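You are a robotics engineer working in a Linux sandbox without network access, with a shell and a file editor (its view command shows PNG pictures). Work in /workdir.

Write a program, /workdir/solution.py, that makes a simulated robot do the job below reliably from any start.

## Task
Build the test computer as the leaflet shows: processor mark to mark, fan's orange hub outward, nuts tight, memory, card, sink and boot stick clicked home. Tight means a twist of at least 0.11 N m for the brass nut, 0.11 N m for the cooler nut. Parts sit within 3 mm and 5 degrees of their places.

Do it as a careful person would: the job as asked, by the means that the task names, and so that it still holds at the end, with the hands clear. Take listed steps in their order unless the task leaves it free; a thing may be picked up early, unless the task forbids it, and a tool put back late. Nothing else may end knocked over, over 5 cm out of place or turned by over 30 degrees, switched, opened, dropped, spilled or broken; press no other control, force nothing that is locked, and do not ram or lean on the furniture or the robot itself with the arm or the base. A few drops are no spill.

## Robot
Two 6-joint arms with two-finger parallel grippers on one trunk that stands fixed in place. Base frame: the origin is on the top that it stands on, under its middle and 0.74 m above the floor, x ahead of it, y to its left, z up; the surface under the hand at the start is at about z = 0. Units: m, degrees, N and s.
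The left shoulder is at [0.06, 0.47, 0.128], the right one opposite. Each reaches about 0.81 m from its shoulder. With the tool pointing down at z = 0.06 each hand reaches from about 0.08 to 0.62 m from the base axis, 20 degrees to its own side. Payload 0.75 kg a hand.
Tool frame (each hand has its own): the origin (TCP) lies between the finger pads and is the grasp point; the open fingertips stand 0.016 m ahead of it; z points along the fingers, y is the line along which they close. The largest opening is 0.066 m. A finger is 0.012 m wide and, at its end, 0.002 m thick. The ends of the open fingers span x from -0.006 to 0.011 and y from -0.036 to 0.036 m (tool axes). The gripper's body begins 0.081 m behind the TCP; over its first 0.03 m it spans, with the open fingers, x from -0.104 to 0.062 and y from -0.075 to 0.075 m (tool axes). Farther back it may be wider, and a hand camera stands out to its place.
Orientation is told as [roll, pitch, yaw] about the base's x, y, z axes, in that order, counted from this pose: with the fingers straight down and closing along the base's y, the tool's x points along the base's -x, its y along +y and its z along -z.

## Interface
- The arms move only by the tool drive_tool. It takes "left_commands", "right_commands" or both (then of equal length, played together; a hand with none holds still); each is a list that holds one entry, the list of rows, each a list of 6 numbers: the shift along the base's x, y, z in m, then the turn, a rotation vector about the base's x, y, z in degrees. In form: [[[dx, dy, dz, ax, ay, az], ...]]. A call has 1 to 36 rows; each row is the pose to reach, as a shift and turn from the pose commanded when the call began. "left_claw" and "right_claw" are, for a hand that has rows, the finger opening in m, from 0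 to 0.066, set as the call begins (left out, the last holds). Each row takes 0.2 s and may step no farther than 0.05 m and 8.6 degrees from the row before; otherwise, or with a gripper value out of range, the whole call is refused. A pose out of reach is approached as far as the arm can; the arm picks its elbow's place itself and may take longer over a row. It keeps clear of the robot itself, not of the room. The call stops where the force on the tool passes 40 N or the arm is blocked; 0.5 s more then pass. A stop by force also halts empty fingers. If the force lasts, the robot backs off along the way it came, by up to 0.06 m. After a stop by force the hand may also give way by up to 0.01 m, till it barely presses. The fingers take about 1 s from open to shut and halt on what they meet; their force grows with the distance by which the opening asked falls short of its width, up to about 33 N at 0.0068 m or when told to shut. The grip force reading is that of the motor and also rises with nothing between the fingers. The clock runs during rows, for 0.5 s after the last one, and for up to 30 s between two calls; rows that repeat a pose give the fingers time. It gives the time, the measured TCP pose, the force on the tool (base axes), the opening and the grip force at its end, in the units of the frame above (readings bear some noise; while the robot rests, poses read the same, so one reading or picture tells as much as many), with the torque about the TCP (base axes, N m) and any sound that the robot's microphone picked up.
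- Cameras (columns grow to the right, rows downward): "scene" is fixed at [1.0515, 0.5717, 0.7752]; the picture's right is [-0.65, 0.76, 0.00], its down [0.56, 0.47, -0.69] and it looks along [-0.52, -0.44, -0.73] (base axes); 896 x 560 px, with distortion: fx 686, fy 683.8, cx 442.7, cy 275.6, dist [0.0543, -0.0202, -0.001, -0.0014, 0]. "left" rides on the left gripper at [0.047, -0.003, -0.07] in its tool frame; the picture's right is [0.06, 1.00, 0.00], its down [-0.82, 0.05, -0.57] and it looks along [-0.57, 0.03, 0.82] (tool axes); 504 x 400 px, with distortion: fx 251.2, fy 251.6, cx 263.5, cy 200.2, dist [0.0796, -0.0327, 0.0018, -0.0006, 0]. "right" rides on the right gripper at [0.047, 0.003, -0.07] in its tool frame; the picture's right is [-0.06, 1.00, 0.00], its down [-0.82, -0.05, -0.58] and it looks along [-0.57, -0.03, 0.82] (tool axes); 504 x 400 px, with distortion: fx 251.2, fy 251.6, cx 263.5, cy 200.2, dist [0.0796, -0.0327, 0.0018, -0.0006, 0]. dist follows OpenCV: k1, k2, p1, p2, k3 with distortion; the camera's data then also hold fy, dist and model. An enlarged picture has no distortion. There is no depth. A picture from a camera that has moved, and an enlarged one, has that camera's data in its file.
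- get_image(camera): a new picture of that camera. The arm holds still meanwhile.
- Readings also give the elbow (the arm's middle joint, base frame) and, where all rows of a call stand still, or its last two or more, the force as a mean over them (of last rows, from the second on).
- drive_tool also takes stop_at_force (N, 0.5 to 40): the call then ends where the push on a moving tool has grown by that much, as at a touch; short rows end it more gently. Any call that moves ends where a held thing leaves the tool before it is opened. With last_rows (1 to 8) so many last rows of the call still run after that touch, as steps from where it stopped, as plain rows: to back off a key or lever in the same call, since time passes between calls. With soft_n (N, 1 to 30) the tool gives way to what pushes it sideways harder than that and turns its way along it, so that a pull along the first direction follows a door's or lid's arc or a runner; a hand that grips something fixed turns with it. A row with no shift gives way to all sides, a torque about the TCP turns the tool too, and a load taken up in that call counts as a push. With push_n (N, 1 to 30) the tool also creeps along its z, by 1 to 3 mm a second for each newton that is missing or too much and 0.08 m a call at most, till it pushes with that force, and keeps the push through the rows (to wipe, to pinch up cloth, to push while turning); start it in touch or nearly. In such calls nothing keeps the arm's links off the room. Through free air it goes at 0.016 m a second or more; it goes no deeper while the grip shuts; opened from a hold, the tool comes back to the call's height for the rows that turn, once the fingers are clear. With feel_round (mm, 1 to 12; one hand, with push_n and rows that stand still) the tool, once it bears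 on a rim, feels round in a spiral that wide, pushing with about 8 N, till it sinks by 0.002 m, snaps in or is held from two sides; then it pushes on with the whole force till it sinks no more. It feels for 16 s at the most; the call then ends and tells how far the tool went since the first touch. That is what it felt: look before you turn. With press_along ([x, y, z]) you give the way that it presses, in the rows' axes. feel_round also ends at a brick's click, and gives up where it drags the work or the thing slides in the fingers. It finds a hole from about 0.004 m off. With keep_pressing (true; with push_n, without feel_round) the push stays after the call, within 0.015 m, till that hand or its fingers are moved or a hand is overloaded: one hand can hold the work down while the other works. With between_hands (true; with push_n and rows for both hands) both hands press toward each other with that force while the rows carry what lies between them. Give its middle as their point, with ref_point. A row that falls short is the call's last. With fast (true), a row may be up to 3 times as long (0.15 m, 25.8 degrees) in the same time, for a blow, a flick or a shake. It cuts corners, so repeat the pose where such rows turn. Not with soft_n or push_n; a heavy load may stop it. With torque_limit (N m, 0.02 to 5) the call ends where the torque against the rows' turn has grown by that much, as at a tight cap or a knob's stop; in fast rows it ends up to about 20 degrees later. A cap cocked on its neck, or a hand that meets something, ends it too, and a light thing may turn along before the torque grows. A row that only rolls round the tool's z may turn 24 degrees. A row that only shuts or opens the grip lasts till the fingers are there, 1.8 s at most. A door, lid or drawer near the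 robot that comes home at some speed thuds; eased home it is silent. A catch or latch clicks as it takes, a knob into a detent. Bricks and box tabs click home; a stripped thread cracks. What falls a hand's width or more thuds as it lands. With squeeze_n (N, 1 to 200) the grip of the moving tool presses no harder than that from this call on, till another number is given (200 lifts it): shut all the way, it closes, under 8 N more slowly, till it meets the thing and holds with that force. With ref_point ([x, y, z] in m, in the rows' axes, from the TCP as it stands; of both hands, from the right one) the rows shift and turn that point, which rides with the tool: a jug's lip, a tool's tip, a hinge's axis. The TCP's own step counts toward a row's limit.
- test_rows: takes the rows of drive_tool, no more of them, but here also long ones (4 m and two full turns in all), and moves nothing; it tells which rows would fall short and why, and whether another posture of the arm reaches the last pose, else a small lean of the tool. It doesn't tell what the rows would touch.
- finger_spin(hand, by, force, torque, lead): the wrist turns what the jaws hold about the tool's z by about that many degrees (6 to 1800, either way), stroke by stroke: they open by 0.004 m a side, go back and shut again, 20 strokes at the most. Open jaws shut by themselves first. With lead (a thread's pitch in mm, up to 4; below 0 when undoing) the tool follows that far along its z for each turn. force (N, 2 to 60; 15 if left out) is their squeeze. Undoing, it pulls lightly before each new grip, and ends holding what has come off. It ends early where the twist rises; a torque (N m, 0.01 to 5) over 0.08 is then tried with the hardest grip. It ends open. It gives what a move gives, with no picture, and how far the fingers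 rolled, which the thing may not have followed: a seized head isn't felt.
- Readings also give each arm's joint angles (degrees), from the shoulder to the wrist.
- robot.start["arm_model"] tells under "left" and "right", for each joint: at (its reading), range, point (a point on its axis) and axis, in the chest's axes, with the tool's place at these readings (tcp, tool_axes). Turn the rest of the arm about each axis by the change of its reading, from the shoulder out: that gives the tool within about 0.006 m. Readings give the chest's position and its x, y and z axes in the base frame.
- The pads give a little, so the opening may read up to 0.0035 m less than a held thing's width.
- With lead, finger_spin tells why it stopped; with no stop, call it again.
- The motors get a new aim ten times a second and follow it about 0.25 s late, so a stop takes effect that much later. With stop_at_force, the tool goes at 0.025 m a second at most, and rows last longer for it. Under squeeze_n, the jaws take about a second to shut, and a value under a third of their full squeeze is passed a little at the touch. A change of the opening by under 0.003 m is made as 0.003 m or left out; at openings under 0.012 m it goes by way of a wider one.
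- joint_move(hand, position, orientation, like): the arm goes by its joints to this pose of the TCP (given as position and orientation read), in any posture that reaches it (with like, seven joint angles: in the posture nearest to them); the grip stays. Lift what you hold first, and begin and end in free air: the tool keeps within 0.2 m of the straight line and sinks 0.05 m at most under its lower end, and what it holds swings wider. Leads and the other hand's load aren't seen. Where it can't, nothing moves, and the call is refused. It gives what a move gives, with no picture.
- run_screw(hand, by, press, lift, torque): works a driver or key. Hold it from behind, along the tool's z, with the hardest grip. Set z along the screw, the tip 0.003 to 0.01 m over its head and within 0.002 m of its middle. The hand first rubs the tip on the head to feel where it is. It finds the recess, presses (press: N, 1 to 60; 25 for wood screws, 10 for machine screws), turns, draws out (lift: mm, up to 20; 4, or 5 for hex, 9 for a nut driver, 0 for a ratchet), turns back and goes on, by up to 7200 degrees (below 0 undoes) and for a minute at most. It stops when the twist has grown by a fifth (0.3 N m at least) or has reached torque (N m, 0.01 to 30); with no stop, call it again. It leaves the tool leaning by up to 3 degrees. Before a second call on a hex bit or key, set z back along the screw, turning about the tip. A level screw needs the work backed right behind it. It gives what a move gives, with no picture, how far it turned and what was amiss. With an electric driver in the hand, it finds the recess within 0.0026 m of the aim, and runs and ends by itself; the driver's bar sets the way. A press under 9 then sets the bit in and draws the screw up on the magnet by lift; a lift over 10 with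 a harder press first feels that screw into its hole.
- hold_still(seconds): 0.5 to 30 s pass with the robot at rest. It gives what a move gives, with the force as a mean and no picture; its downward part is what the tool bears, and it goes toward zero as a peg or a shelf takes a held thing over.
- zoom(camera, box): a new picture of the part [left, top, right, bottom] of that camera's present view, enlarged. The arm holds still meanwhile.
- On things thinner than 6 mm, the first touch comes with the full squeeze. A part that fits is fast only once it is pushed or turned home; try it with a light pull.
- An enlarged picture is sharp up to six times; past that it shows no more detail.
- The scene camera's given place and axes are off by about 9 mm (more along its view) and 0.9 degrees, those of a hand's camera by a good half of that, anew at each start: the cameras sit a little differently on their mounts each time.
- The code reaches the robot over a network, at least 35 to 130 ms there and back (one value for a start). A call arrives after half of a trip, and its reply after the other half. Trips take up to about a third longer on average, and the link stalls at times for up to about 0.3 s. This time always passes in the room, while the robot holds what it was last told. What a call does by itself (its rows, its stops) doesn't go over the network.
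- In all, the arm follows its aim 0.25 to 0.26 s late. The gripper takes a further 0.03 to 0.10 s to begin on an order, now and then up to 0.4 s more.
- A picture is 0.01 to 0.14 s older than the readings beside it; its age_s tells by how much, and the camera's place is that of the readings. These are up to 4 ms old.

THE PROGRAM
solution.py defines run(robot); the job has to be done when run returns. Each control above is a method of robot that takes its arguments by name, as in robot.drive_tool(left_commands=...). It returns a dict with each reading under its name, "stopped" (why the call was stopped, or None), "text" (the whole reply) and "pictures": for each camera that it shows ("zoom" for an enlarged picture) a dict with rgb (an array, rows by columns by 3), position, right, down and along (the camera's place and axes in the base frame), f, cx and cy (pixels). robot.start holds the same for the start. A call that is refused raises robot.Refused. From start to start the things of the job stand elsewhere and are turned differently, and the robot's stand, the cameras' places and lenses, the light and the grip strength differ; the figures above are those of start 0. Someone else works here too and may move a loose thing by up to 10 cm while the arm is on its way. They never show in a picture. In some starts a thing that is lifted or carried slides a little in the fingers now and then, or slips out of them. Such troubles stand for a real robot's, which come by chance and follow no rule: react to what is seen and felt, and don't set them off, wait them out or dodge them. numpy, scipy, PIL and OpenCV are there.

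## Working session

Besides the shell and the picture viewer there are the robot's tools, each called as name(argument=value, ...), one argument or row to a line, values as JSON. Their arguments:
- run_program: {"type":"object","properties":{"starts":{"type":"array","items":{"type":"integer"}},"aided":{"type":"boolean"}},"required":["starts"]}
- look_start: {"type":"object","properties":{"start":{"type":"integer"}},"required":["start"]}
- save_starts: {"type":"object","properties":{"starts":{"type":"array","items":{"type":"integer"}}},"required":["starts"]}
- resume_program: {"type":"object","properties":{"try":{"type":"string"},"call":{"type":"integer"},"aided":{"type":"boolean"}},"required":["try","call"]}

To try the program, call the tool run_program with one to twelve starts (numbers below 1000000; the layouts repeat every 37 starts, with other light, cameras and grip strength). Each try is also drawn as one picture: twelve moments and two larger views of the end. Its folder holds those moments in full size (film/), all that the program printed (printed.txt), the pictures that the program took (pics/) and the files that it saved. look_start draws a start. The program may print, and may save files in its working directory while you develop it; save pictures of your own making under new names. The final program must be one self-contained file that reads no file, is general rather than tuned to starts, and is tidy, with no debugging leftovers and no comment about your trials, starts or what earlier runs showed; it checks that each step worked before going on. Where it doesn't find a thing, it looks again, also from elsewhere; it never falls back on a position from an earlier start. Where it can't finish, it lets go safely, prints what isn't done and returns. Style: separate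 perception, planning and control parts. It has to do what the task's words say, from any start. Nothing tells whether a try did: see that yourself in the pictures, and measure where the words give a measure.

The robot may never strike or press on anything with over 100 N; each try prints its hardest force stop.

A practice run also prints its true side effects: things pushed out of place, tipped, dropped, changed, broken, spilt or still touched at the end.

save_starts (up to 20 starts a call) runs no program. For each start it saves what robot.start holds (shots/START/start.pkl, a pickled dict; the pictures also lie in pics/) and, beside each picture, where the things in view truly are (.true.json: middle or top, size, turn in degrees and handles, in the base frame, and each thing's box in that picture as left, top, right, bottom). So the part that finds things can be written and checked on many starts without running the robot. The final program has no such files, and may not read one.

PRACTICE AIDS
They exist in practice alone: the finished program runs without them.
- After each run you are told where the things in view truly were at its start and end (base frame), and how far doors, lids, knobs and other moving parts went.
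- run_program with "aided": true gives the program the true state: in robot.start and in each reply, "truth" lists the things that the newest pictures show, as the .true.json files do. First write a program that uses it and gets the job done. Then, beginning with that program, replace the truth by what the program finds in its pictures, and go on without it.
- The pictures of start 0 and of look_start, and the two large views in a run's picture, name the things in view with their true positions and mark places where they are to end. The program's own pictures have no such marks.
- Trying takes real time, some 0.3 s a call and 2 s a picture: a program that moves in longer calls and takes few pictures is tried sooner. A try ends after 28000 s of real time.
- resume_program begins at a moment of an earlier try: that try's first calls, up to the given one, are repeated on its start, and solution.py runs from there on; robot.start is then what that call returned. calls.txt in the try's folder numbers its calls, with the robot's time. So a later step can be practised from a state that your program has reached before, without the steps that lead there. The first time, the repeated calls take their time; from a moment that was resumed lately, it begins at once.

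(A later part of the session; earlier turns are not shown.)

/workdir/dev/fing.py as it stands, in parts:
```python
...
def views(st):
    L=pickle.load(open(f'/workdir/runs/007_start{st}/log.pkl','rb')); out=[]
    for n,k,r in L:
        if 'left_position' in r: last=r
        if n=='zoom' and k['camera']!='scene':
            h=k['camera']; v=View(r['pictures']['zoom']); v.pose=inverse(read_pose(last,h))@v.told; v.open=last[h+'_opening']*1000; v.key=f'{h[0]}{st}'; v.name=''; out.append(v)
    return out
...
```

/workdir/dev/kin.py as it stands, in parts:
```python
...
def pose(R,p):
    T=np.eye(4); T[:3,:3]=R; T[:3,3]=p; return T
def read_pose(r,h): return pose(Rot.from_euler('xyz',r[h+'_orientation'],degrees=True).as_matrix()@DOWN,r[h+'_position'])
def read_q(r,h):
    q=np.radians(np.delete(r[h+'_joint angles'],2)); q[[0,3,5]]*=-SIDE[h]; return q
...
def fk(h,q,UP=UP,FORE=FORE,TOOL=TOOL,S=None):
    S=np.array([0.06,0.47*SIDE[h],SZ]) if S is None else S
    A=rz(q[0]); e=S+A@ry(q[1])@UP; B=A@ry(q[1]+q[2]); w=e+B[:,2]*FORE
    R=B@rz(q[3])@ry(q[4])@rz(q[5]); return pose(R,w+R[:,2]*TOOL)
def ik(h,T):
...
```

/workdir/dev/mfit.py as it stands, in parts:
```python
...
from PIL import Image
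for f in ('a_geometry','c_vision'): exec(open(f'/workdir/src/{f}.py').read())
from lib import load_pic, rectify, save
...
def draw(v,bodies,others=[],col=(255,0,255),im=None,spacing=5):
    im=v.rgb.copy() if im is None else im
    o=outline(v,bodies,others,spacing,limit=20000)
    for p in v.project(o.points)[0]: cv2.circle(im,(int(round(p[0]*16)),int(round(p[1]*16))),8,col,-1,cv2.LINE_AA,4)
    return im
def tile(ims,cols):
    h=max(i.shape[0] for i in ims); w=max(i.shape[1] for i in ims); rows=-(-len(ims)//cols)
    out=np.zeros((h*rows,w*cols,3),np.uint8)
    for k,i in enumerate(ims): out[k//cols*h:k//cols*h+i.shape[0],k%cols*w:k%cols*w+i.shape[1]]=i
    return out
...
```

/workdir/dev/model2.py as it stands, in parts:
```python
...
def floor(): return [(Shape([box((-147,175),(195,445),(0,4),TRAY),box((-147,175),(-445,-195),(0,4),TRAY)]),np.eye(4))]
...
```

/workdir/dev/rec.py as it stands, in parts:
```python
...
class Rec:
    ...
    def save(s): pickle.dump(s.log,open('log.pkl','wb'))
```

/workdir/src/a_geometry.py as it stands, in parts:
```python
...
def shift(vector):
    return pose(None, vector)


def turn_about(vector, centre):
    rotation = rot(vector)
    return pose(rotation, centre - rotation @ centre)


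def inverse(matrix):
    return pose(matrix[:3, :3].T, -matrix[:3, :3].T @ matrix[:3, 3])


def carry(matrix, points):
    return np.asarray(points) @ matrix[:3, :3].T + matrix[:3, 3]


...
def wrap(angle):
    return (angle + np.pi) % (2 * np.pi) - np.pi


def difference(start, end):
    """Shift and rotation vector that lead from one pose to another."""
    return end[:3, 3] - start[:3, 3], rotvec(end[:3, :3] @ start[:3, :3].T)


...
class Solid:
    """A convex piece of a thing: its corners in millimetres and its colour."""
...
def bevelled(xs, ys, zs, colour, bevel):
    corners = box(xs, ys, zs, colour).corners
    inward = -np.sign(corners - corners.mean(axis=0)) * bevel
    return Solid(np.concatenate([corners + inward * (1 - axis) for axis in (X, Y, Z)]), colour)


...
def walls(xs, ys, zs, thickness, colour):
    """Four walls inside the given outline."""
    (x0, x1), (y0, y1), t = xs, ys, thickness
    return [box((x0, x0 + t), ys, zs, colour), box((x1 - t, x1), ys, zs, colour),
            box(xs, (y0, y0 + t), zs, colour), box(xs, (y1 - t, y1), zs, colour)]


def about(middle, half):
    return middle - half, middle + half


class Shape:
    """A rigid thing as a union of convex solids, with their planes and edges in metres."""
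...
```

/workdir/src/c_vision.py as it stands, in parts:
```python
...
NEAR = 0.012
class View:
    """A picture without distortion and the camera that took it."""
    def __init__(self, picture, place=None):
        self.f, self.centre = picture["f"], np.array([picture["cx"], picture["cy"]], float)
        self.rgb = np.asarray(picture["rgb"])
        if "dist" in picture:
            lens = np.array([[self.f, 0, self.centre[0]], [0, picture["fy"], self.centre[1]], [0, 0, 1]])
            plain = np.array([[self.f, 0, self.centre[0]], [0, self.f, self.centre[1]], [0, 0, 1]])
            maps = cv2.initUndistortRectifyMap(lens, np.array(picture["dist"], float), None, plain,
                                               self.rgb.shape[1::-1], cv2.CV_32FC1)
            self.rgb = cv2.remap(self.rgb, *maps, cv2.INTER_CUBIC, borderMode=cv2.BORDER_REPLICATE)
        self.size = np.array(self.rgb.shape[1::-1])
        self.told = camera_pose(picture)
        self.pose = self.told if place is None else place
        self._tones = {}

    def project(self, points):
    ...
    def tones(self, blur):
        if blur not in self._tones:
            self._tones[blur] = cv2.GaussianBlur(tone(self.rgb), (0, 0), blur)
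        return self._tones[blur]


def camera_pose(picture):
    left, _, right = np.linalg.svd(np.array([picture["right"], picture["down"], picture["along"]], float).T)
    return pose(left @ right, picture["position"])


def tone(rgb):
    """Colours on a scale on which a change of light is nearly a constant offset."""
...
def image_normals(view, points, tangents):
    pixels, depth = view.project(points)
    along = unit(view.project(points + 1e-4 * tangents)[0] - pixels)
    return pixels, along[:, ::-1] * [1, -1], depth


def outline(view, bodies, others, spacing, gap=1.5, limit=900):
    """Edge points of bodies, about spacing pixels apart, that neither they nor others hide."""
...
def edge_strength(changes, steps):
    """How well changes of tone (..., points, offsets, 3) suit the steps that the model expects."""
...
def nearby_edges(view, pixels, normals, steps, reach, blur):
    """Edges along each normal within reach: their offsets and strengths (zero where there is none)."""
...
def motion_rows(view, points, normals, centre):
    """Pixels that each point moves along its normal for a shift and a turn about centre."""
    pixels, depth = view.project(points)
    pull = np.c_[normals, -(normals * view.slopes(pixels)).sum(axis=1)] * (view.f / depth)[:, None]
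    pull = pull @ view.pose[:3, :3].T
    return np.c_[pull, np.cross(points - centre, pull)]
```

View /workdir/pics/t.png

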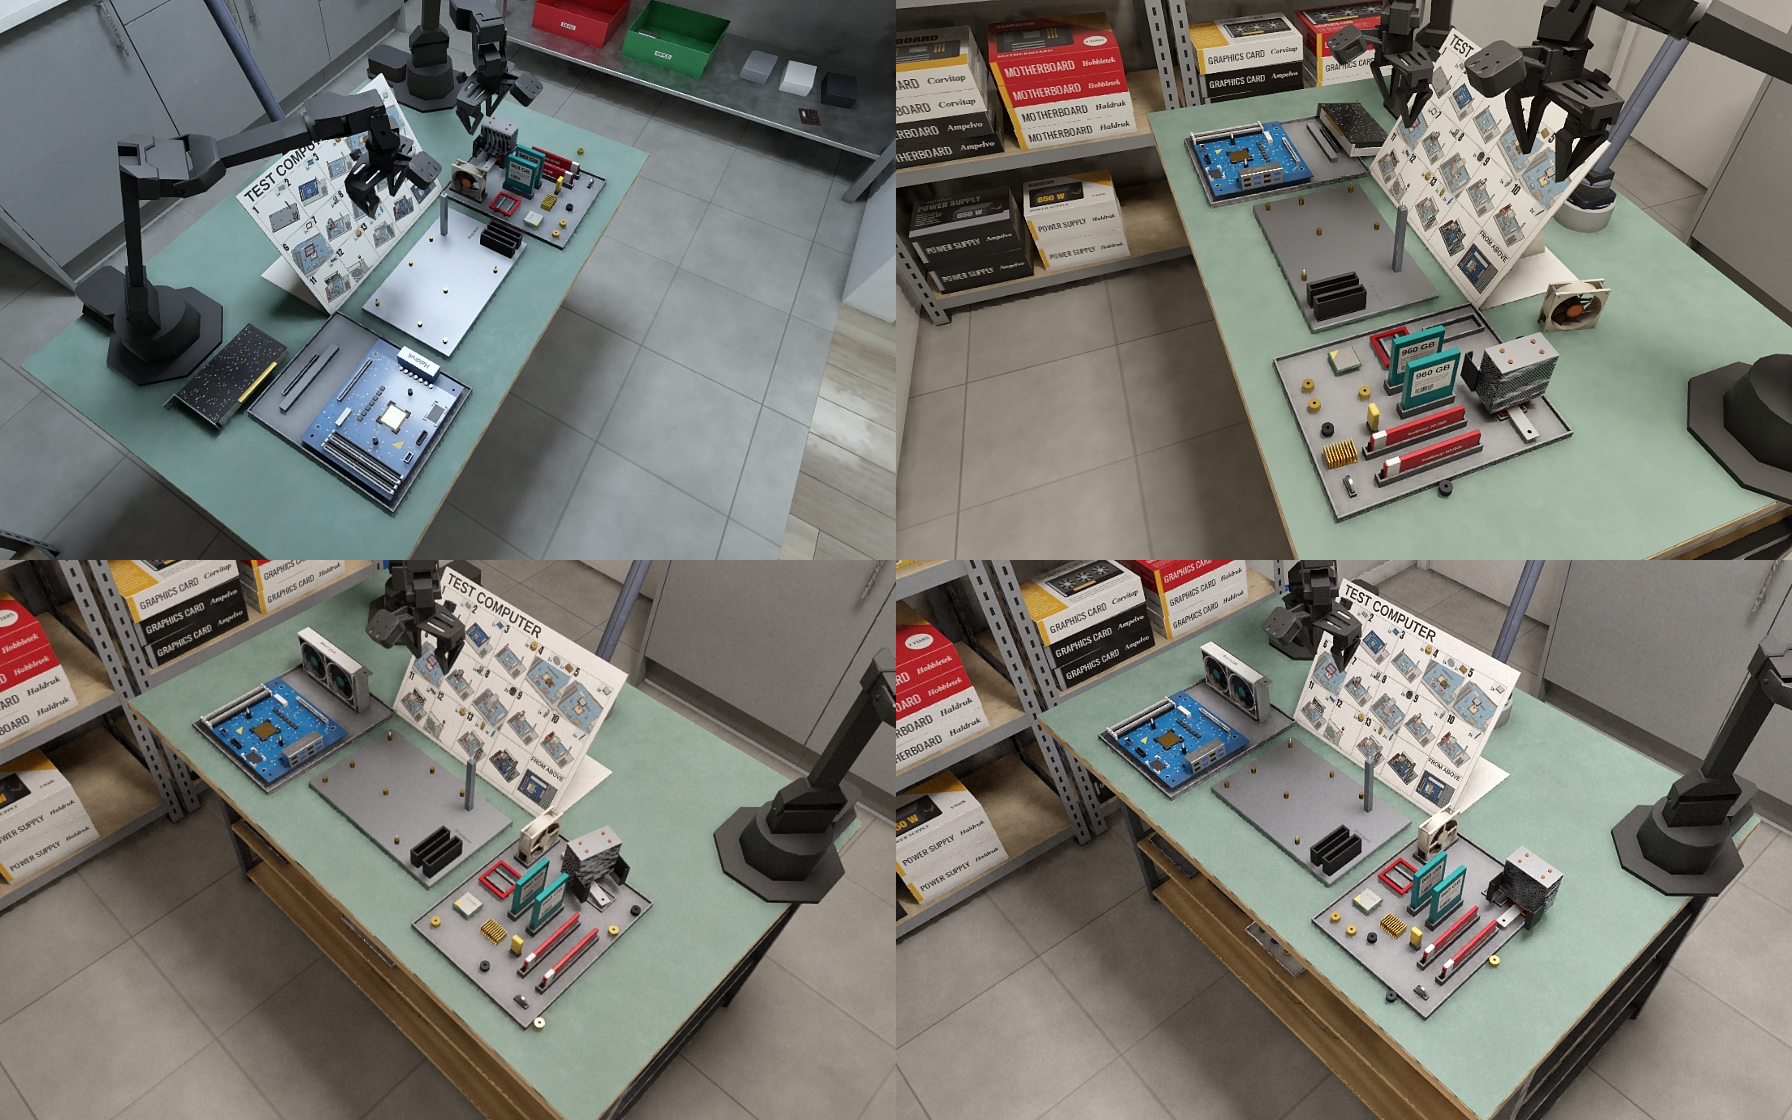

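```bash
cd /workdir; cat > src/b_models.py <<'E'
# ======================================================================================
# Models of the kit and of the hand (millimetres; x ahead, y left, z up as they stand in the trays)
# ======================================================================================

BLUE, DARK_BLUE, TEAL, GREEN = (50, 125, 190), (65, 100, 160), (40, 150, 150), (60, 125, 85)
WHITE, PALE, STEEL, ALLOY = (225, 225, 225), (205, 205, 203), (185, 185, 185), (170, 172, 177)
GREY, SLATE, BLACK, HOLE = (150, 150, 152), (105, 105, 108), (50, 50, 52), (14, 14, 14)
RED, YELLOW, BRASS, COPPER = (190, 45, 55), (220, 200, 75), (190, 155, 65), (180, 110, 55)
CREAM, BROWN, ORANGE, MAT = (210, 203, 182), (80, 50, 42), (200, 108, 55), (145, 178, 158)


def patch(points, z, colour, exact=True):
    """A flat mark on a level surface."""
    return Solid(np.array([[x, y, level] for x, y in points for level in (z - 0.05, z + 0.03)], float), colour, exact)


def spot(x, y, radius, z, colour, stretch=1.0):
    angles = np.arange(16) * np.pi / 8
    return patch(np.c_[x + stretch * radius * np.cos(angles), y + radius * np.sin(angles)], z, colour)


def stud(x, y, foot, top):
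    rings = [rod((x, y), radius, span, STEEL, sides=12).corners
             for radius, span in ((1.9, (foot, top - 1.7)), (1.0, (top - 1, top - 0.3)))]
    return Solid(np.concatenate(rings), STEEL)


def pocket(centre, half, span, wall, chamfer, colour, floor=HOLE):
    """An open box whose mouth is chamfered."""
    (x, y), (half_x, half_y), (foot, top) = centre, half, span
    profile = [(0, foot), (0, top), (wall - chamfer, top), (wall, top - 1.3 * chamfer), (wall, foot)]
    solids = [box(about(x, half_x - wall / 2), about(y, half_y - wall / 2), (foot, foot + 0.3), floor, False)]
    for side in (1, -1):
        for corners in ([[x + side * (half_x - d), y + end * half_y, z] for d, z in profile for end in (1, -1)],
                        [[x + end * half_x, y + side * (half_y - d), z] for d, z in profile for end in (1, -1)]):
            solids.append(Solid(np.array(corners), colour))
    return solids


def brackets(centre, half, legs, wall, top, colour):
    """Four corner pieces round a rectangle."""
    (x, y), (half_x, half_y) = centre, half
    return [box((x + a * half_x, x + a * (half_x - along_x)), (y + b * half_y, y + b * (half_y - along_y)),
                (0, top), colour)
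            for a in (1, -1) for b in (1, -1) for along_x, along_y in ((wall, legs[1]), (legs[0], wall))]


TRAY_X, TRAY_Y, TRAY_FLOOR, TRAY_RIM = (-147.6, 175.3), (195.1, 445.1), 4.0, 11.0
BOARD_STUDS = ((-80, -142), (82, 58))
POST = (-66, 89)
BAYS = ((55, 115), (55, 145))
COOLER_STUDS = ((20, 52), (20, -52))
MEMORY_SLOTS = tuple((21, -104.2 + 9 * index) for index in range(4))


def trays():
    solids = [box((-420, 225), (-590, 590), (-20, 0), MAT, False)]
    for side in (1, -1):
        ys = sorted(side * np.array(TRAY_Y))
        solids += [box(TRAY_X, ys, (0, TRAY_FLOOR), GREY)] + walls(TRAY_X, ys, (TRAY_FLOOR, TRAY_RIM), 2.8, GREY)
    holders = [((-90, 235), (44, 16), 14, 3), ((-90, 375), (20.8, 20.8), 9.5, 2.5), ((90, 348), (4.6, 8.5), 14, 2),
               ((10, 300), (38.5, 8.3), 25, 2.8), ((10, 340), (38.5, 8.3), 25, 2.8), ((147, 412), (3.6, 12.1), 11.3, 1.8),
               ((45, 380), (70, 6.7), 18, 2.8), ((45, 418), (70, 6.7), 18, 2.8)]
    for centre, half, top, wall in holders:
        solids += pocket(centre, half, (TRAY_FLOOR, top), wall, 0.9, SLATE, SLATE)
    solids += [box(about(7 + x, 2.2), about(240, 28.2), (TRAY_FLOOR, 12), SLATE) for x in (-11.3, 11.3)]
    solids += [box(about(83, 11), about(235, 11), (TRAY_FLOOR, 12), SLATE, False),
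               box((-117, -109), about(-340, 48), (TRAY_FLOOR, 11), SLATE, False),
               box((-93, -85), about(-337, 70), (TRAY_FLOOR, 16), SLATE, False)]
    return Shape(solids)


def leaflet():
    face = [[x + back, y, z] for x, z in ((-150, 0), (-270, 285)) for y in (-213, 213) for back in (0, -3)]
    return Shape([Solid(np.array(face, float), WHITE, False)])


def frame():
    solids = [bevelled((-105, 105), (-165, 165), (4, 12), ALLOY, 1.5),
              box(about(POST[0], 5.8), about(POST[1], 5.8), (12, 138), ALLOY), stud(*POST, 138, 147)]
    solids += [rod(centre, 4.5, (12, 24), BRASS, sides=6)
               for centre in BOARD_STUDS + ((-80, -22), (-80, 58), (20, -137), (20, -42), (82, -142))]
    solids += [stud(*centre, 24, 33) for centre in BOARD_STUDS]
    for centre in BAYS:
        solids += pocket(centre, (39, 8.9), (12, 47), 3.5, 1.7, (68, 66, 65), (68, 66, 65))
    return Shape(solids)


def board():
    solids = [box((-95.4, 95.8), (-114.8, 114.8), (-1.6, 0), DARK_BLUE), box((-92, 94), (-90, 90), (-0.1, 0.01), BLUE),
              spot(-80, -100, 2.4, 0, HOLE), spot(82, 100, 2.4, 0, HOLE),
              patch([(43.8, -40.2), (60.2, -40.2), (60.2, -23.9)], 0, YELLOW),
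              box((-58, -48), (-64.2, -30.2), (0, 8.3), WHITE), box((-34.5, 45), (90, 113.6), (0, 31), (160, 160, 160)),
              box(about(20, 19), about(0, 19), (0, 2.7), (80, 80, 82)), box(about(20, 16), about(0, 16), (0, 2.75), BRASS),
              box(about(79, 10), about(45, 15), (0, 1.15), (90, 90, 92))]
    solids += [spot(x, y, 2.85, 0.02, BLACK, 1.4) for x, y in ((-81.3, -82.9), (-81.3, 82.9), (84.2, 82.9))]
    solids += [box(about(-28, 4), about(11 * index, 4), (0, 4.4), (70, 70, 72)) for index in range(-3, 4)]
    solids += [rod((12 + 11 * index, 82), 3.2, (0, 7.8), STEEL, sides=12) for index in range(-3, 4)]
    solids += brackets((20, 0), (22.25, 22.25), (11.3, 11.3), 3, 4.7, BLACK)
    solids += brackets((79, 45), (14.4, 20.4), (6.5, 12.5), 2.2, 5, WHITE)
    solids += pocket((-80, 20), (3.85, 47.7), (0, 9.3), 2.9, 1.2, WHITE)
    solids += pocket((83, -45.5), (4.3, 8.3), (0, 11.3), 1.8, 0.9, (150, 155, 170), (30, 40, 120))
    solids += pocket((83, -5), (4.1, 12.5), (0, 10.1), 2.2, 0.9, BLACK)
    for centre in COOLER_STUDS:
        solids += [rod(centre, 4.45, (0, 15), BLACK), stud(*centre, 15, 25.3)]
    for index, centre in enumerate(MEMORY_SLOTS):
        solids += pocket(centre, (69.5, 3.6), (0, 7.2), 2.65, 1.1, BLACK if index % 2 else WHITE)
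        solids += [box(about(centre[0] + end, 1.8), about(centre[1], 2.9), (0, 11), WHITE) for end in (-71.2, 71.2)]
    return Shape(solids)


def nut(colour):
    return Shape([rod((0, 0), 7.87, (2.9, 12.9), colour, sides=24), rod((0, 0), 4.5, (0, 2.9), colour, exact=False),
                  spot(0, 0, 2.1, 12.9, tuple(0.35 * np.array(colour)))])


def coin():
    return Shape([rod((0, 10), 10, (-1.6, 1.6), STEEL, axis=0, sides=32)])


def sink():
    fins = [box((-12, 12), about(y, 0.68), (2, 17), BRASS) for y in np.linspace(-17.35, 17.35, 10)]
    return Shape(fins + [box((-12, 12), (-18, 18), (0, 2), BRASS)])


def processor():
    return Shape([box(about(0, 18.8), about(0, 18.8), (0, 1.25), GREEN),
                  box(about(0, 16.45), about(0, 16.45), (1.25, 3.5), GREEN),
                  box(about(0, 16.45), about(0, 16.45), (3.5, 4.65), PALE),
                  patch([(15.9, -15.9), (3, -15.9), (15.9, -3)], 4.65, YELLOW)])


def contact_frame():
    return Shape(walls(about(0, 28), about(0, 28), (0, 6.5), 5.45, RED))


def cooler():
    solids = [box((-40, 40), (-20, 20), (30, 105.5), (120, 120, 120)), box((-40, 40), (-20, 20), (105.5, 106.1), PALE),
              box(about(0, 17.8), about(0, 17.8), (0, 8), COPPER), box((-20, 20), (-14, 14), (8, 30), COPPER, False),
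              box((-9.1, 9.1), (-61, 61), (8, 11), PALE)]
    for side in (1, -1):
        solids += [rod((22.1 * side, y), 3, (106.1, 107.4), COPPER, sides=12) for y in (9, -9)]
        solids += [spot(0, 52 * side, 2.7, 11, BLACK),
                   box((41 * side, 43.5 * side), (-48.5, -20), (24, 72), BLACK),
                   box((33 * side, 43.5 * side), (-48.5, -46), (24, 72), BLACK),
                   box((32 * side, 43.5 * side), (-48.5, -20), (24, 27), BLACK)]
    return Shape(solids)


def fan():
    solids = [box((-40, 40), (8.4 * side, 12.5 * side), (0, 80), CREAM) for side in (1, -1)]
    return Shape(solids + [rod((40, 0), 40, (-8.4, 8.4), CREAM, 1, 24, False),
                           rod((40, 0), 37, (-12.53, 12.53), BROWN, 1, 32),
                           rod((40, 0), 10, (-12.56, 0), ORANGE, 1, 12, False),
                           rod((40, 0), 13, (0, 12.56), CREAM, 1, 12, False)])


def memory():
    return Shape([bevelled((-63.1, 63.1), (-3.3, 3.3), (9, 40), RED, 0.95), box((-66.5, 66.5), (-0.8, 0.8), (0, 31), BLACK),
                  box((44, 60.2), (-3.5, 3.5), (9, 40.2), WHITE)])


def card():
    solids = [box((0.9, 30), (-80, 90.2), (12.2, 105.1), WHITE), box((-0.8, 0.8), (-80.2, 91.5), (8, 105.3), BLACK),
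              box((-0.8, 0.8), (-44.5, 44.5), (0, 8), BRASS, False), box((-2, 29), (96.2, 97.2), (4.9, 112), GREY),
              box((3.1, 24.7), (97.2, 122), (110.4, 112), STEEL), spot(14, 111, 2.9, 112, SLATE)]
    for y in (-37.1, 46.9):
        solids += [rod((y, 58.9), 38.3, (29.9, 30.02), BLACK, 0, 32), rod((y, 58.9), 10, (29.9, 30.05), TEAL, 0, 12, False)]
    return Shape(solids)


def boot_stick():
    return Shape([bevelled((-4.55, 4.55), (-9, 9), (11.5, 45.4), YELLOW, 1.5),
                  box((-2.25, 2.25), (-6, 6), (0, 11.5), STEEL, False)])


def drive():
    labels = [box((-28, 28), about(4.85 * side, 0.03), (38.7, 89), PALE) for side in (1, -1)]
    return Shape([bevelled((-35.1, 35.1), (-4.85, 4.85), (0, 100), TEAL, 0.6)] + labels)


def finger(side):
    """One finger in the tool's axes, with the hand shut."""
    blade = [[-1.3, 0, 15.3], [8.4, 0, 15.3], [-1.3, 1.9, 15.3], [8.4, 1.9, 15.3],
             [-21.2, 5.4, -39], [19.1, 5.4, -39], [-21.2, 25.8, -39], [19.1, 25.8, -39]]
    root = [[x, y, z] for x, z, ys in ((19.1, -39, (5.4, 28)), (22, -46, (6, 34)), (22, -62, (7, 36)), (18, -81, (7, 30)),
                                       (-21.2, -39, (5.4, 26)), (-27, -55, (7, 33)), (-22, -81, (7, 30))) for y in ys]
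    return Shape([Solid(np.array(corners) * [1, side, 1], BLACK, False) for corners in (blade, root)])


FINGER_EDGES = np.array([[[8.44, 1.83, 15.2], [18.35, 24.06, -35]], [[-27.06, 7.03, -55], [-1.32, -0.11, 15.2]],
                         [[-1.32, -0.11, 15.2], [8.44, -0.11, 15.2]]]) * MM
FINGERS = {side: finger(side) for side in (1, -1)}
PALM = Shape([box((-25, 25), (-75, 75), (-112, -81), BLACK, False), box((-25, 25), (-24, 24), (-205, -112), BLACK, False),
              box((-106, -58), (-22, 22), (-130, -88), BLACK, False), box((-60, -25), (-12, 12), (-135, -100), BLACK, False)])
LENS = Shape([box((36, 63), (-14, 14), (-96, -68), BLACK, False)])
E
cat >> src/c_vision.py <<'E'


def spread(shifts, turns):
    """Covariance of a pose from standard deviations in millimetres and degrees."""
    return np.diag(np.r_[np.broadcast_to(shifts, 3) * MM, np.broadcast_to(turns, 3) * DEG] ** 2) + 1e-14 * np.eye(6)


def motion(step, centre):
    return shift(step[:3]) @ turn_about(step[3:], centre)


def moved(bodies, change):
    return [(shape, change @ place) for shape, place in bodies]


@dataclass
class Fit:
    """A rigid correction about a centre, how sure it is, and how well the pictures bear it out."""
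    step: np.ndarray
    centre: np.ndarray
    information: np.ndarray
    support: float
    count: int
    surprise: float

    @property
    def change(self):
        return motion(self.step, self.centre)


def edge_scores(view, edges, steps, centre, blur):
    """For each trial step: the summed strength of the picture's edges under the moved outline."""
    turns = Rotation.from_rotvec(steps[:, 3:]).as_matrix()
    to_camera = view.pose[:3, :3].T
    origin = (centre + steps[:, :3] - view.pose[:3, 3]) @ to_camera.T
    local = (to_camera @ turns).astype(np.float32) @ (edges.points - centre).T.astype(np.float32)
    local += origin[:, :, None]
    scale = view.f / np.maximum(local[:, 2], NEAR)
    u, v = local[:, 0] * scale + np.float32(view.centre[0]), local[:, 1] * scale + np.float32(view.centre[1])
    normals = image_normals(view, edges.points, edges.tangents)[1].astype(np.float32)
    across, down = (cv2.remap(image, u.astype(np.float32), v.astype(np.float32), cv2.INTER_LINEAR)
                    for image in view.gradients(blur))
    changes = across * normals[:, :1] + down * normals[:, 1:]
    lengthwise = np.abs(across * normals[:, 1:] - down * normals[:, :1]).sum(axis=2).T
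    strength = np.maximum(edge_strength(changes.transpose(1, 0, 2), edges.steps.astype(np.float32)) - 0.3 * lengthwise, 0)
    return (strength / (strength + 0.25)).sum(axis=0)


def search(views, bodies, centre, prior, tries=1200, keep=30):
    """The likeliest steps within the prior, found by narrowing a cloud of trial steps on ever sharper pictures."""
    outlines = [(view, outline(view, bodies, view.others, 5, limit=260 // len(views))) for view in views]
    outlines = [(view, edges) for view, edges in outlines if len(edges.points) > 5]
    if not outlines:
        return np.zeros((1, 6))
    rows = np.concatenate([motion_rows(view, edges.points, image_normals(view, edges.points, edges.tangents)[1], centre)
                           for view, edges in outlines])
    root = np.linalg.cholesky(prior)
    sizes, axes = np.linalg.eigh((rows @ root).T @ (rows @ root) / len(rows))
    pixels, basis = np.sqrt(np.maximum(sizes, 1e-9)), root @ axes
    if pixels.max() < 1.2:
        return np.zeros((1, 6))
    random = np.random.default_rng(0)
    blur = max(1.0, np.round(np.prod(np.sort(np.maximum(pixels, 1))[-3:]) ** (1 / 3) / 3))
    cloud = random.normal(size=(2 * tries, 6)) * np.where(pixels > blur / 2, 1.15, 0.3)
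    cloud[0] = 0
    for _ in range(12):
        scores = sum(edge_scores(view, edges, cloud @ basis.T, centre, blur) for view, edges in outlines) / len(rows)
        best = cloud[np.argsort(-(scores - 0.002 * (cloud ** 2).sum(axis=1)))]
        best = distinct(best[:8 * keep], pixels, 0.8 * blur)[:keep]
        if blur <= 1 and len(cloud) < tries:
            break
        jitter = np.minimum(0.6 * blur / pixels, 0.5)
        blur = max(1.0, np.floor(blur / 1.4))
        parents = best[(random.random(tries // 2) ** 2 * len(best)).astype(int)]
        cloud = np.concatenate([best, parents + random.normal(size=parents.shape) * jitter])
    return distinct(best, pixels, 4)[:3] @ basis.T


def distinct(ranked, scales, distance):
    """The ranked points without those that lie close to a better one."""
    close = np.linalg.norm((ranked[:, None] - ranked[None]) * scales, axis=2) < distance
    kept = []
    for index in range(len(ranked)):
        if not close[index, kept].any():
            kept.append(index)
    return ranked[kept]


def polish(views, bodies, centre, prior, step, reaches):
    """Least squares of the distances between the model's edges and the pictures', under the prior."""
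    firmness = np.linalg.inv(prior)
    for stage, reach in enumerate(reaches):
        if stage in (0, 2):
            drawn = motion(step, centre)
            outlines = [outline(view, moved(bodies, drawn), view.others, 4, limit=500) for view in views]
        change = motion(step, centre) @ inverse(drawn)
        information, pull, met, count = np.zeros((6, 6)), np.zeros(6), 0.0, 0
        for view, edges in zip(views, outlines):
            if len(edges.points) < 4:
                continue
            points = carry(change, edges.points)
            pixels, normals, _ = image_normals(view, points, edges.tangents @ change[:3, :3].T)
            offsets, strength = nearby_edges(view, pixels, normals, edges.steps, int(reach) + 1, 0.8)
            strength = strength / (strength + 0.12) * (strength > 0.025)
            pick = np.arange(len(points)), (strength * np.exp(-2 * (offsets / reach) ** 2)).argmax(axis=1)
            miss = offsets[pick]
            weight = strength[pick] / (1 + (miss / (0.25 * reach)) ** 2) ** 2 / (0.4 * reach) ** 2
            rows = motion_rows(view, points, normals, centre + step[:3])
            information += rows.T @ (rows * weight[:, None])
            pull += rows.T @ (weight * miss)
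            met += (np.minimum(strength[pick] / 0.4, 1) * np.exp(-0.5 * (miss / 0.8) ** 2)).sum()
            count += len(points)
        step = step + np.linalg.solve(information + firmness, pull - firmness @ step)
    return Fit(step, centre, information, met / max(count, 1), count, np.sqrt(step @ firmness @ step))


def fit(views, bodies, centre, prior):
    """The rigid correction of bodies that makes them agree best with the views."""
    fits = [polish(views, bodies, centre, prior, step, (4, 3, 3, 2, 2)) for step in search(views, bodies, centre, prior)]
    most = max(found.count for found in fits) + 1
    return max(fits, key=lambda found: found.support * np.sqrt(found.count / most) - 0.004 * found.surprise ** 2)
E
python - <<'E'
import re
p='/workdir/src/c_vision.py'; s=open(p).read()
s=s.replace("        self._tones = {}\n","        self.others = []\n        self._tones, self._gradients = {}, {}\n")
s=s.replace("""        return self._tones[blur]
""","""        return self._tones[blur]

    def gradients(self, blur):
        \"\"\"The steps in tone across and down the picture, on the scale of the blur.\"\"\"
        if blur not in self._gradients:
            self._gradients[blur] = [cv2.Sobel(self.tones(blur), cv2.CV_32F, *order, scale=2.5 * blur / 8)
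                                     for order in ((1, 0), (0, 1))]
        return self._gradients[blur]
""")
open(p,'w').write(s)
p='/workdir/dev/mfit.py'; s=open(p).read()
s=s.replace("('a_geometry','c_vision')","('a_geometry','b_models','c_vision')"); open(p,'w').write(s)
E
cat > dev/he.py <<'E'
import pickle,time
from mfit import *
from kin import read_pose, read_q, fk
SH={n:f() for n,f in dict(trays=trays,leaflet=leaflet,frame=frame,board=board,coin=coin,sink=sink,processor=processor,cf=contact_frame,cooler=cooler,fan=fan,memory=memory,card=card,boot=boot_stick,drive=drive).items()}
def statics(L,fan=True):
    B=[('trays',at()),('leaflet',at()),('frame',at()),('board',at(67,-320,19.6)),('coin',at(147,412,4)),('sink',at(90,300,4)),('processor',at(83,235,12)),('cf',at(7,240,12)),('cooler',at(-90,375,4)),('card',at(-113,-340,4)),('boot',at(90,348,4)),('drive',at(10,300,4)),('drive',at(10,340,4))]
    B+=[('memory',at(45,y,4)@pose(rot(X*-1.85*DEG))) for y in (380,418)]+([('fan',at(-90,235,4))] if fan else [])
    return [(SH[n],L@T) for n,T in B]
def mount(h):
    s=1 if h=='left' else -1
    return pose(rot(Y*-35.05*DEG)@rot(Z*(90-s*3.43)*DEG),np.array([47.3,-s*2.9,-70.3])*MM)
def fingers(T,o): return [(FINGERS[s],T@shift(Y*s*o/2)) for s in (1,-1)]
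E
cat > /tmp/a.py <<'E'
from he import *
print(mount('left').round(4))
g,off=pickle.load(open('/workdir/data/finger.pkl','rb'))
out={}; ims=[]
for st in (0,4,7,16):
    L=pickle.load(open(f'/workdir/runs/007_start{st}/log.pkl','rb')); f=[t for t in L[0][2]['truth'] if t['name']=='test frame'][0]['centre']
    W=shift([f[0],f[1],0]); B=statics(W,st!=0); t0=time.time()
    for n,k,r in L:
        if 'left_position' in r: last=r
        if n=='get_image' and k['camera']!='scene':
            h=k['camera']; v=View(r['pictures'][h]); e=off[h[0]+str(st)]; E=pose(rot(e[3:]*DEG),e[:3]*MM); v.pose=v.told@E; M=mount(h)@E
            tool=v.pose@inverse(M); v.others=fingers(tool,last[h+'_opening'])
            F=fit([v],B,tool[:3,3],spread(8,2.5)); v.pose=inverse(F.change)@v.pose; v.others=fingers(v.pose@inverse(M),last[h+'_opening'])
            F2=fit([v],B,tool[:3,3],spread(2,.7)); v.pose=inverse(F2.change)@v.pose; true=v.pose@inverse(M)
            out.setdefault((st,h),[]).append(dict(q=read_q(last,h),read=read_pose(last,h),told=v.told@inverse(mount(h)),true=true,sup=F2.support,n=F2.count,info=F2.information,force=last[h+'_force']))
            if st==4 and len(out[st,h])%7==1: ims.append(draw(v,B,fingers(true,last[h+'_opening'])))
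    print(st,time.time()-t0)
    for h in ('right','left'): print(h,np.array([o['sup'] for o in out[st,h]]))
pickle.dump(out,open('/workdir/data/he.pkl','wb')); save(tile(ims,3),'t')
E
./py /tmp/a.py
```

```text
[[ 0.05 -0.82 -0.57  0.05]
 [ 1.    0.06  0.   -0.  ]
 [ 0.03 -0.57  0.82 -0.07]
 [ 0.    0.    0.    1.  ]]
0 12.540091514587402
right [0.63 0.67 0.63 0.68 0.61 0.64 0.68 0.65 0.62 0.7  0.65 0.67 0.67 0.64 0.66 0.69 0.65 0.68 0.67 0.59]
left [0.63 0.63 0.59 0.61 0.63 0.63 0.64 0.57 0.6  0.57 0.6  0.6  0.57 0.51 0.55 0.61 0.55 0.61 0.53 0.58]
4 12.81255054473877
right [0.65 0.66 0.68 0.67 0.66 0.67 0.62 0.67 0.68 0.66 0.69 0.65 0.71 0.69 0.64 0.64 0.72 0.65 0.71 0.7 ]
left [0.62 0.61 0.66 0.66 0.72 0.65 0.6  0.66 0.56 0.72 0.7  0.72 0.68 0.72 0.63 0.69 0.69 0.72 0.72 0.67]
7 10.845915794372559
right [0.64 0.66 0.55 0.72 0.67 0.69 0.65 0.68 0.64 0.63 0.73 0.69 0.62 0.65 0.67 0.67 0.65 0.69 0.63 0.67]
left [0.66 0.7  0.67 0.68 0.61 0.7  0.66 0.69 0.66 0.75 0.62 0.68 0.71 0.69 0.63 0.67 0.69 0.52 0.68 0.67]
16 10.801139831542969
right [0.65 0.68 0.58 0.65 0.71 0.66 0.62 0.71 0.7  0.7  0.71 0.7  0.72 0.69 0.61 0.63 0.72 0.67 0.69 0.69]
left [0.64 0.62 0.69 0.68 0.71 0.66 0.57 0.67 0.64 0.72 0.67 0.68 0.71 0.72 0.62 0.72 0.66 0.7  0.69 0.65]
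```

View /workdir/pics/t.png

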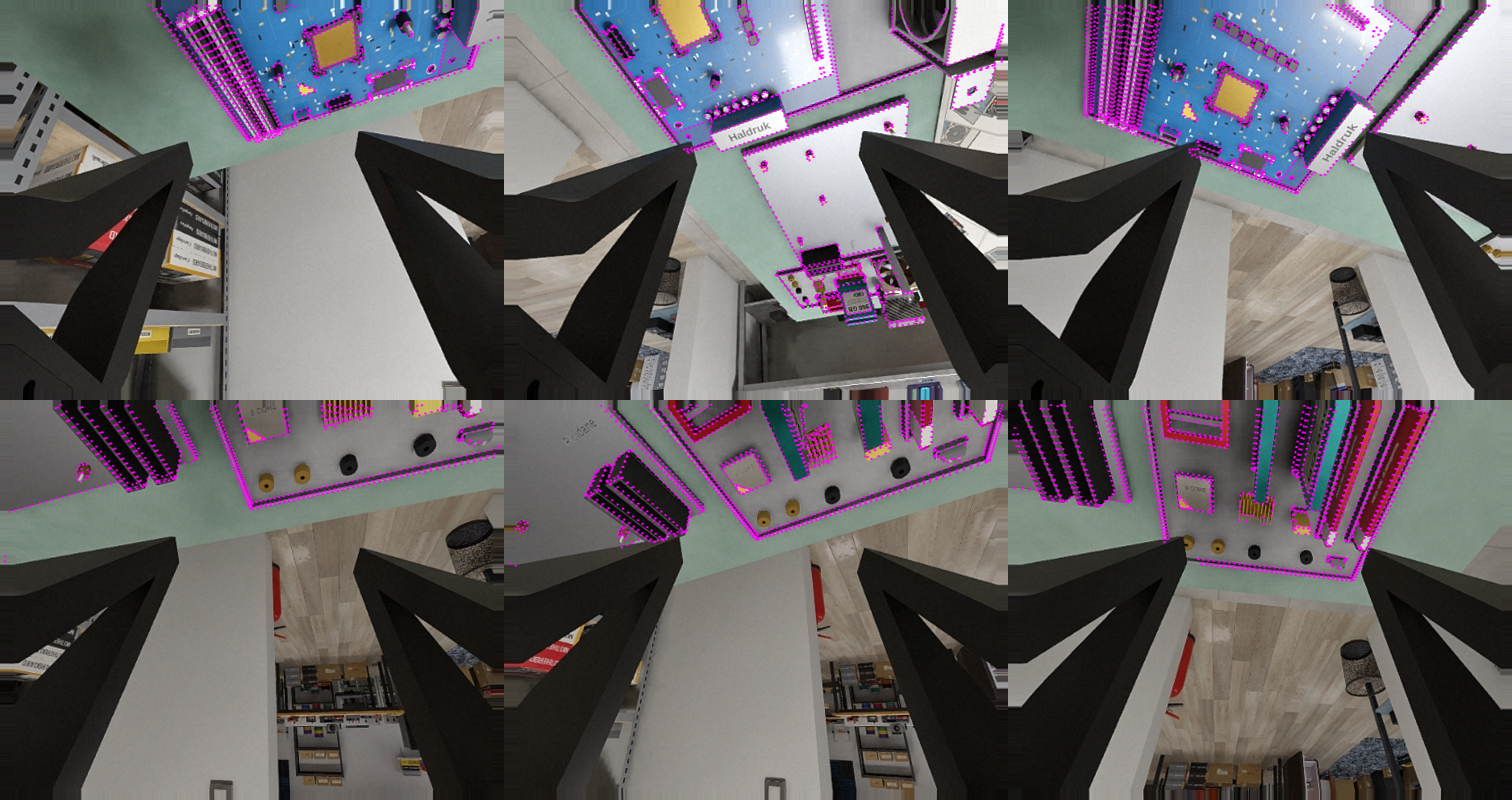

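```bash
cd /workdir; sed -i "s|rot(Y\*-35.05\*DEG)@rot(Z\*(90-s\*3.43)\*DEG)|rot(Z*-s*3.43*DEG)@rot(Y*-35.05*DEG)@rot(Z*90*DEG)|" dev/he.py; ./py /tmp/a.py >/dev/null; cat > /tmp/b.py <<'E'
from he import *
from kin import ik
out=pickle.load(open('/workdir/data/he.pkl','rb'))
for key in [(4,'right'),(7,'left')]:
    h=key[1]; print(key); qp=None
    for o in out[key]:
        d,a=difference(o['read'],o['true']); qt=ik(h,o['true']); qr=ik(h,o['read']); qc=ik(h,o['told'])
        d2,a2=difference(o['read'],o['told']); d3,a3=difference(fk(h,o['q']),o['told'])
        print((o['q']/DEG).round(0),'|',(d/MM).round(1),(a/DEG).round(1),'| dq',(wrap(qt-o['q'])/DEG).round(1),'|',(d2/MM).round(1),(d3/MM).round(1))
E
./py /tmp/b.py
```

```text
(4, 'right')
[ 15.  -5. 108. -20.  55.  42.] | [-2.1 -0.  -2.9] [ 2.6  0.  -0.1] | dq [-1.2 -0.7  1.   3.1 -1.5 -1.5] | [-0.1 -0.2  0. ] [-0.1  0.   0.4]
[ 12.  -9. 109.   6.  52. -12.] | [ 0.9 -0.7  2.2] [ 2.9 -0.  -0.5] | dq [-1.6 -0.2  0.2  4.  -0.4 -2. ] | [-0.2  0.1  0.3] [-0.   0.2  0.3]
[  8. -12. 110.  26.  66. -60.] | [ 2.9 -0.4  4.9] [ 3.2 -0.3 -0.5] | dq [-1.9  0.1  0.   3.8  0.2 -2. ] | [-0.3 -0.2  0.1] [-0.4 -0.  -0.2]
[32. 17. 75.  0. 90. 13.] | [-2.9 -0.2  0.9] [3.7 0.6 0.2] | dq [-1.4 -1.6  2.3  3.4 -2.1 -1.7] | [-0.2 -0.4  0.5] [-0.  -0.5  0.2]
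[ 41.  25.  55.   0. 101.   2.] | [-1.  -0.3  1. ] [3.3 1.6 0.8] | dq [-1.4 -1.1  1.5  3.5 -1.4 -1.6] | [-0.3 -0.   0.1] [-0.3  0.2  0.4]
[  5.  25.  56.   0. 100.  -6.] | [ 0.5  1.7 -0.2] [ 3.1 -0.5  0.8] | dq [-1.1 -0.6  1.   3.  -1.3 -1.3] | [-0.3 -0.  -0.1] [-0.   0.1 -0.2]
[ 47.  30.  45.  -8. 101.  55.] | [-1.7 -0.4  0.4] [2.7 1.5 1.2] | dq [-1.1 -1.6  2.4  3.1 -1.9 -1.2] | [-0.  -0.2  0.4] [-0.  -0.3  0.9]
[ 11.  13.  77.   9.  88. -62.] | [0.8 0.4 1.7] [3.6 0.1 0.2] | dq [-1.6 -0.2  0.4  3.7 -0.5 -1.9] | [-0.4  0.3 -0. ] [-0.1  0.6 -0. ]
[ 32.   8.  83.   0.  90. -20.] | [-2.2  1.   0.4] [3.5 1.  0.2] | dq [-1.5 -0.9  1.2  3.4 -1.2 -1.8] | [-0.6 -0.2  0.6] [-0.5 -0.3  0.3]
[ 22.  27.  57.  -0.  97. -47.] | [-0.7  0.   0.5] [3.5 0.7 0.5] | dq [-1.4 -0.8  1.2  3.5 -1.2 -1.7] | [0.4 0.2 0.2] [0.6 0.1 0.1]
[ 28.  22.  61.  -0.  99. -45.] | [-0.6 -0.1  0.5] [3.5 1.1 0.7] | dq [-1.5 -0.7  1.1  3.6 -1.1 -1.8] | [-0.5  0.1  0.3] [-0.6  0.4  0.4]
[ 15.  18.  74.  -0.  90. -43.] | [-0.2  0.1  0.4] [3.6 0.2 0.2] | dq [-1.6 -0.5  0.7  3.6 -0.8 -1.9] | [-0.4 -0.3  0.1] [-0.4 -0.2  0.3]
[ 40.  27.  53.  16.  91. -57.] | [ 0.3 -1.4  6.6] [3.1 1.4 0.6] | dq [-1.5 -0.7  0.5  3.6 -0.3 -1.6] | [-0.1  0.5  0.6] [-0.1  0.8  1.2]
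[ 33.  12.  89.  15.  54. -32.] | [ 0.9 -2.6  3.4] [ 3.2  0.7 -0.6] | dq [-1.5 -0.8  1.3  4.1 -1.1 -2.2] | [-0.4  0.1  0.1] [-0.6  0.4  0.3]
[ 11.  11.  84.   4.  79. -22.] | [0.  0.6 1.2] [ 3.3 -0.1 -0.1] | dq [-1.5 -0.4  0.6  3.6 -0.8 -1.8] | [-0.9 -0.2  0.3] [-0.5  0.1  0.2]
[ 6. 17. 74. -0. 90.  2.] | [1.1 1.9 0.8] [ 3.2 -0.2  0.2] | dq [-1.2 -0.1  0.   3.1 -0.5 -1.4] | [-0.7 -0.3  0.4] [-0.4 -0.1  0.2]
[ 23.  16.  77.  16.  64. -34.] | [ 1.  -2.3  6.4] [ 2.9  0.2 -0.2] | dq [-1.4 -0.6  0.5  3.6 -0.4 -1.7] | [0.  0.2 0.4] [-0.1  0.6  0.5]
[ 12.  24.  55.   0. 102. -23.] | [0.4 0.6 0.4] [ 3.4 -0.1  0.8] | dq [-1.4 -0.5  0.8  3.4 -0.9 -1.5] | [-0.6 -0.1  0.8] [-0.6 -0.1  0.3]
[ 32.  -0. 102. -30.  74.  82.] | [-3.7 -0.5 -5.5] [2.5 1.2 0. ] | dq [-1.1 -0.8  1.1  2.8 -1.4 -1.3] | [-0.5 -0.4  0.2] [-0.6 -0.4  0.4]
[ 43.  24.  66. -16.  66.  34.] | [-0.5 -2.3 -0.7] [2.5 1.5 0.4] | dq [-1.3 -0.9  1.4  3.5 -1.5 -1.5] | [-0.4  0.2  0.5] [-0.1  0.5  0.3]
(7, 'left')
[-11.   2.  95. -12.  69.  36.] | [ 0.6  0.1 -1.3] [ 1.3 -0.4 -4.3] | dq [-0.   0.4 -0.5  0.2  0.6  4.2] | [ 0.6 -0.6 -0. ] [ 0.5 -0.4  0.2]
[-21.  17.  72.  -0.  93. -66.] | [ 0.   0.8 -0.3] [ 0.7  0.1 -4.2] | dq [-0.3  0.2 -0.2  0.7  0.3  4. ] | [ 0.7 -0.5 -0.2] [ 0.7 -1.  -0.7]
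[-24.  26.  56.  -2.  89.  15.] | [-0.   0.3 -1.3] [ 1.  -0.3 -4.1] | dq [-0.2  0.2 -0.1  0.5  0.2  4. ] | [ 1.2 -0.7 -0.2] [ 1.2 -0.7 -0.4]
[-29.  29.  54.  -0.  99.   0.] | [-0.   1.3 -0.6] [ 0.6  0.1 -4.1] | dq [-0.1  0.1 -0.   0.5  0.2  4. ] | [ 0.8 -0.3  0.3] [ 0.9 -0.4  0.4]
[-37.  29.  47.  -0. 106.  30.] | [0.1 1.1 1.8] [ 0.5  0.4 -3.9] | dq [-0.1  0.5 -1.3  0.4  1.3  3.9] | [ 1.2 -0.4  0.4] [ 0.8 -0.4  0.7]
[-25.   5.  95.  28.  68. -68.] | [1.3 0.8 0.9] [ 2.3  1.3 -3.5] | dq [-0.2  0.3 -0.4  0.7  0.5  3.9] | [ 1.2 -0.2  0.3] [ 0.9 -0.6  0.3]
[-23.  23.  60.   6.  91. -39.] | [ 0.3 -0.  -1.2] [ 1.4  0.3 -4. ] | dq [-0.4  0.4 -0.2  0.9  0.3  3.9] | [ 1.3 -0.6  0. ] [ 1.2 -0.9 -0.4]
[-39.  30.  52.   0. 100.   3.] | [ 0.2  1.1 -0.9] [ 0.4 -0.1 -4.2] | dq [-0.1 -0.   0.3  0.5 -0.1  4.1] | [ 1.  -0.6 -0.1] [ 1.  -0.6 -0.3]
[-18.  30.  48.   0. 104. -14.] | [ 0.2  1.2 -0.5] [ 0.4  0.2 -4. ] | dq [-0.   0.2 -0.2  0.4  0.3  4.1] | [ 0.9 -0.5  0. ] [ 1.  -0.6 -0.1]
[-27.  19.  72.   9.  87. -69.] | [-0.   0.9 -0. ] [ 1.2  0.4 -3.9] | dq [-0.2  0.1  0.1  0.7  0.1  3.7] | [ 0.8 -0.4 -0.1] [ 0.7 -0.3 -0.7]
[-22.  29.  51.   0. 101. -16.] | [-0.1  0.  -0.4] [ 0.6  0.1 -4.1] | dq [-0.3  0.2 -0.2  0.7  0.3  3.9] | [ 1.  -0.7  0.1] [ 0.9 -0.9  0.2]
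[-34.  30.  51.  -0. 100. -63.] | [ 2.   1.3 -0.3] [ 0.7  0.4 -3.8] | dq [ 0.1  1.  -1.6  0.4  1.3  3.9] | [ 0.9 -0.2 -0.1] [ 0.9 -0.7 -0.6]
[-26.  37.  38.  18.  99. -64.] | [-1.3  1.2 -0.7] [ 1.6  0.6 -3.8] | dq [-0.3 -0.8  1.8  0.9 -0.9  3.5] | [ 1.1 -0.2  0.3] [ 1.1 -0.4  0.5]
[-39.  41.  38. -27.  90.  63.] | [-0.5  0.7 -1.7] [-0.2 -1.8 -3.8] | dq [-0.1  0.2 -0.1  0.2  0.3  4.1] | [ 1.  -0.7 -0.1] [ 0.7 -1.  -0. ]
[-26.  30.  55.  -0.  96.  67.] | [ 0.4  0.7 -1.2] [ 0.6  0.4 -4.2] | dq [-0.1  0.6 -0.7  0.4  0.8  4.1] | [ 0.6 -0.4 -0.5] [ 0.6 -0.6 -0.4]
[-10.  -6. 102. -16.  60.  35.] | [-0.2  0.2 -1.8] [ 1.7 -1.1 -4. ] | dq [ 0.   0.2 -0.   0.1  0.2  4.4] | [ 0.8 -0.5  0.1] [ 1.  -0.4  0.1]
[-39.  27.  57.  -2.  88.  12.] | [ 1.1  1.1 -0.4] [ 0.9 -0.4 -4.2] | dq [ 0.   0.3 -0.6  0.3  0.6  4.3] | [ 1.4 -0.5  0.5] [ 1.1 -0.8  0.7]
[ -6.   2.  94. -28.  74.  71.] | [ 0.1  0.1 -1.2] [ 0.9 -1.3 -4.1] | dq [-0.1  0.5 -0.6  0.3  0.8  4.1] | [ 0.9 -0.6  0.1] [ 1.1 -0.6  0.3]
[-40.  15.  80.   6.  67. -20.] | [ 1.   1.  -0.7] [ 1.8 -0.5 -4.1] | dq [ 0.   0.2 -0.2  0.5  0.2  4.1] | [ 1.2 -0.1 -0.1] [ 1.8 -0.1  0.6]
[-33.   8.  83.  18.  83. -67.] | [0.3 1.2 0.1] [ 1.9  0.7 -3.7] | dq [-0.2  0.1 -0.   0.8  0.3  3.7] | [ 1.2  0.1 -0.1] [ 1.1  0.2 -0.2]
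```

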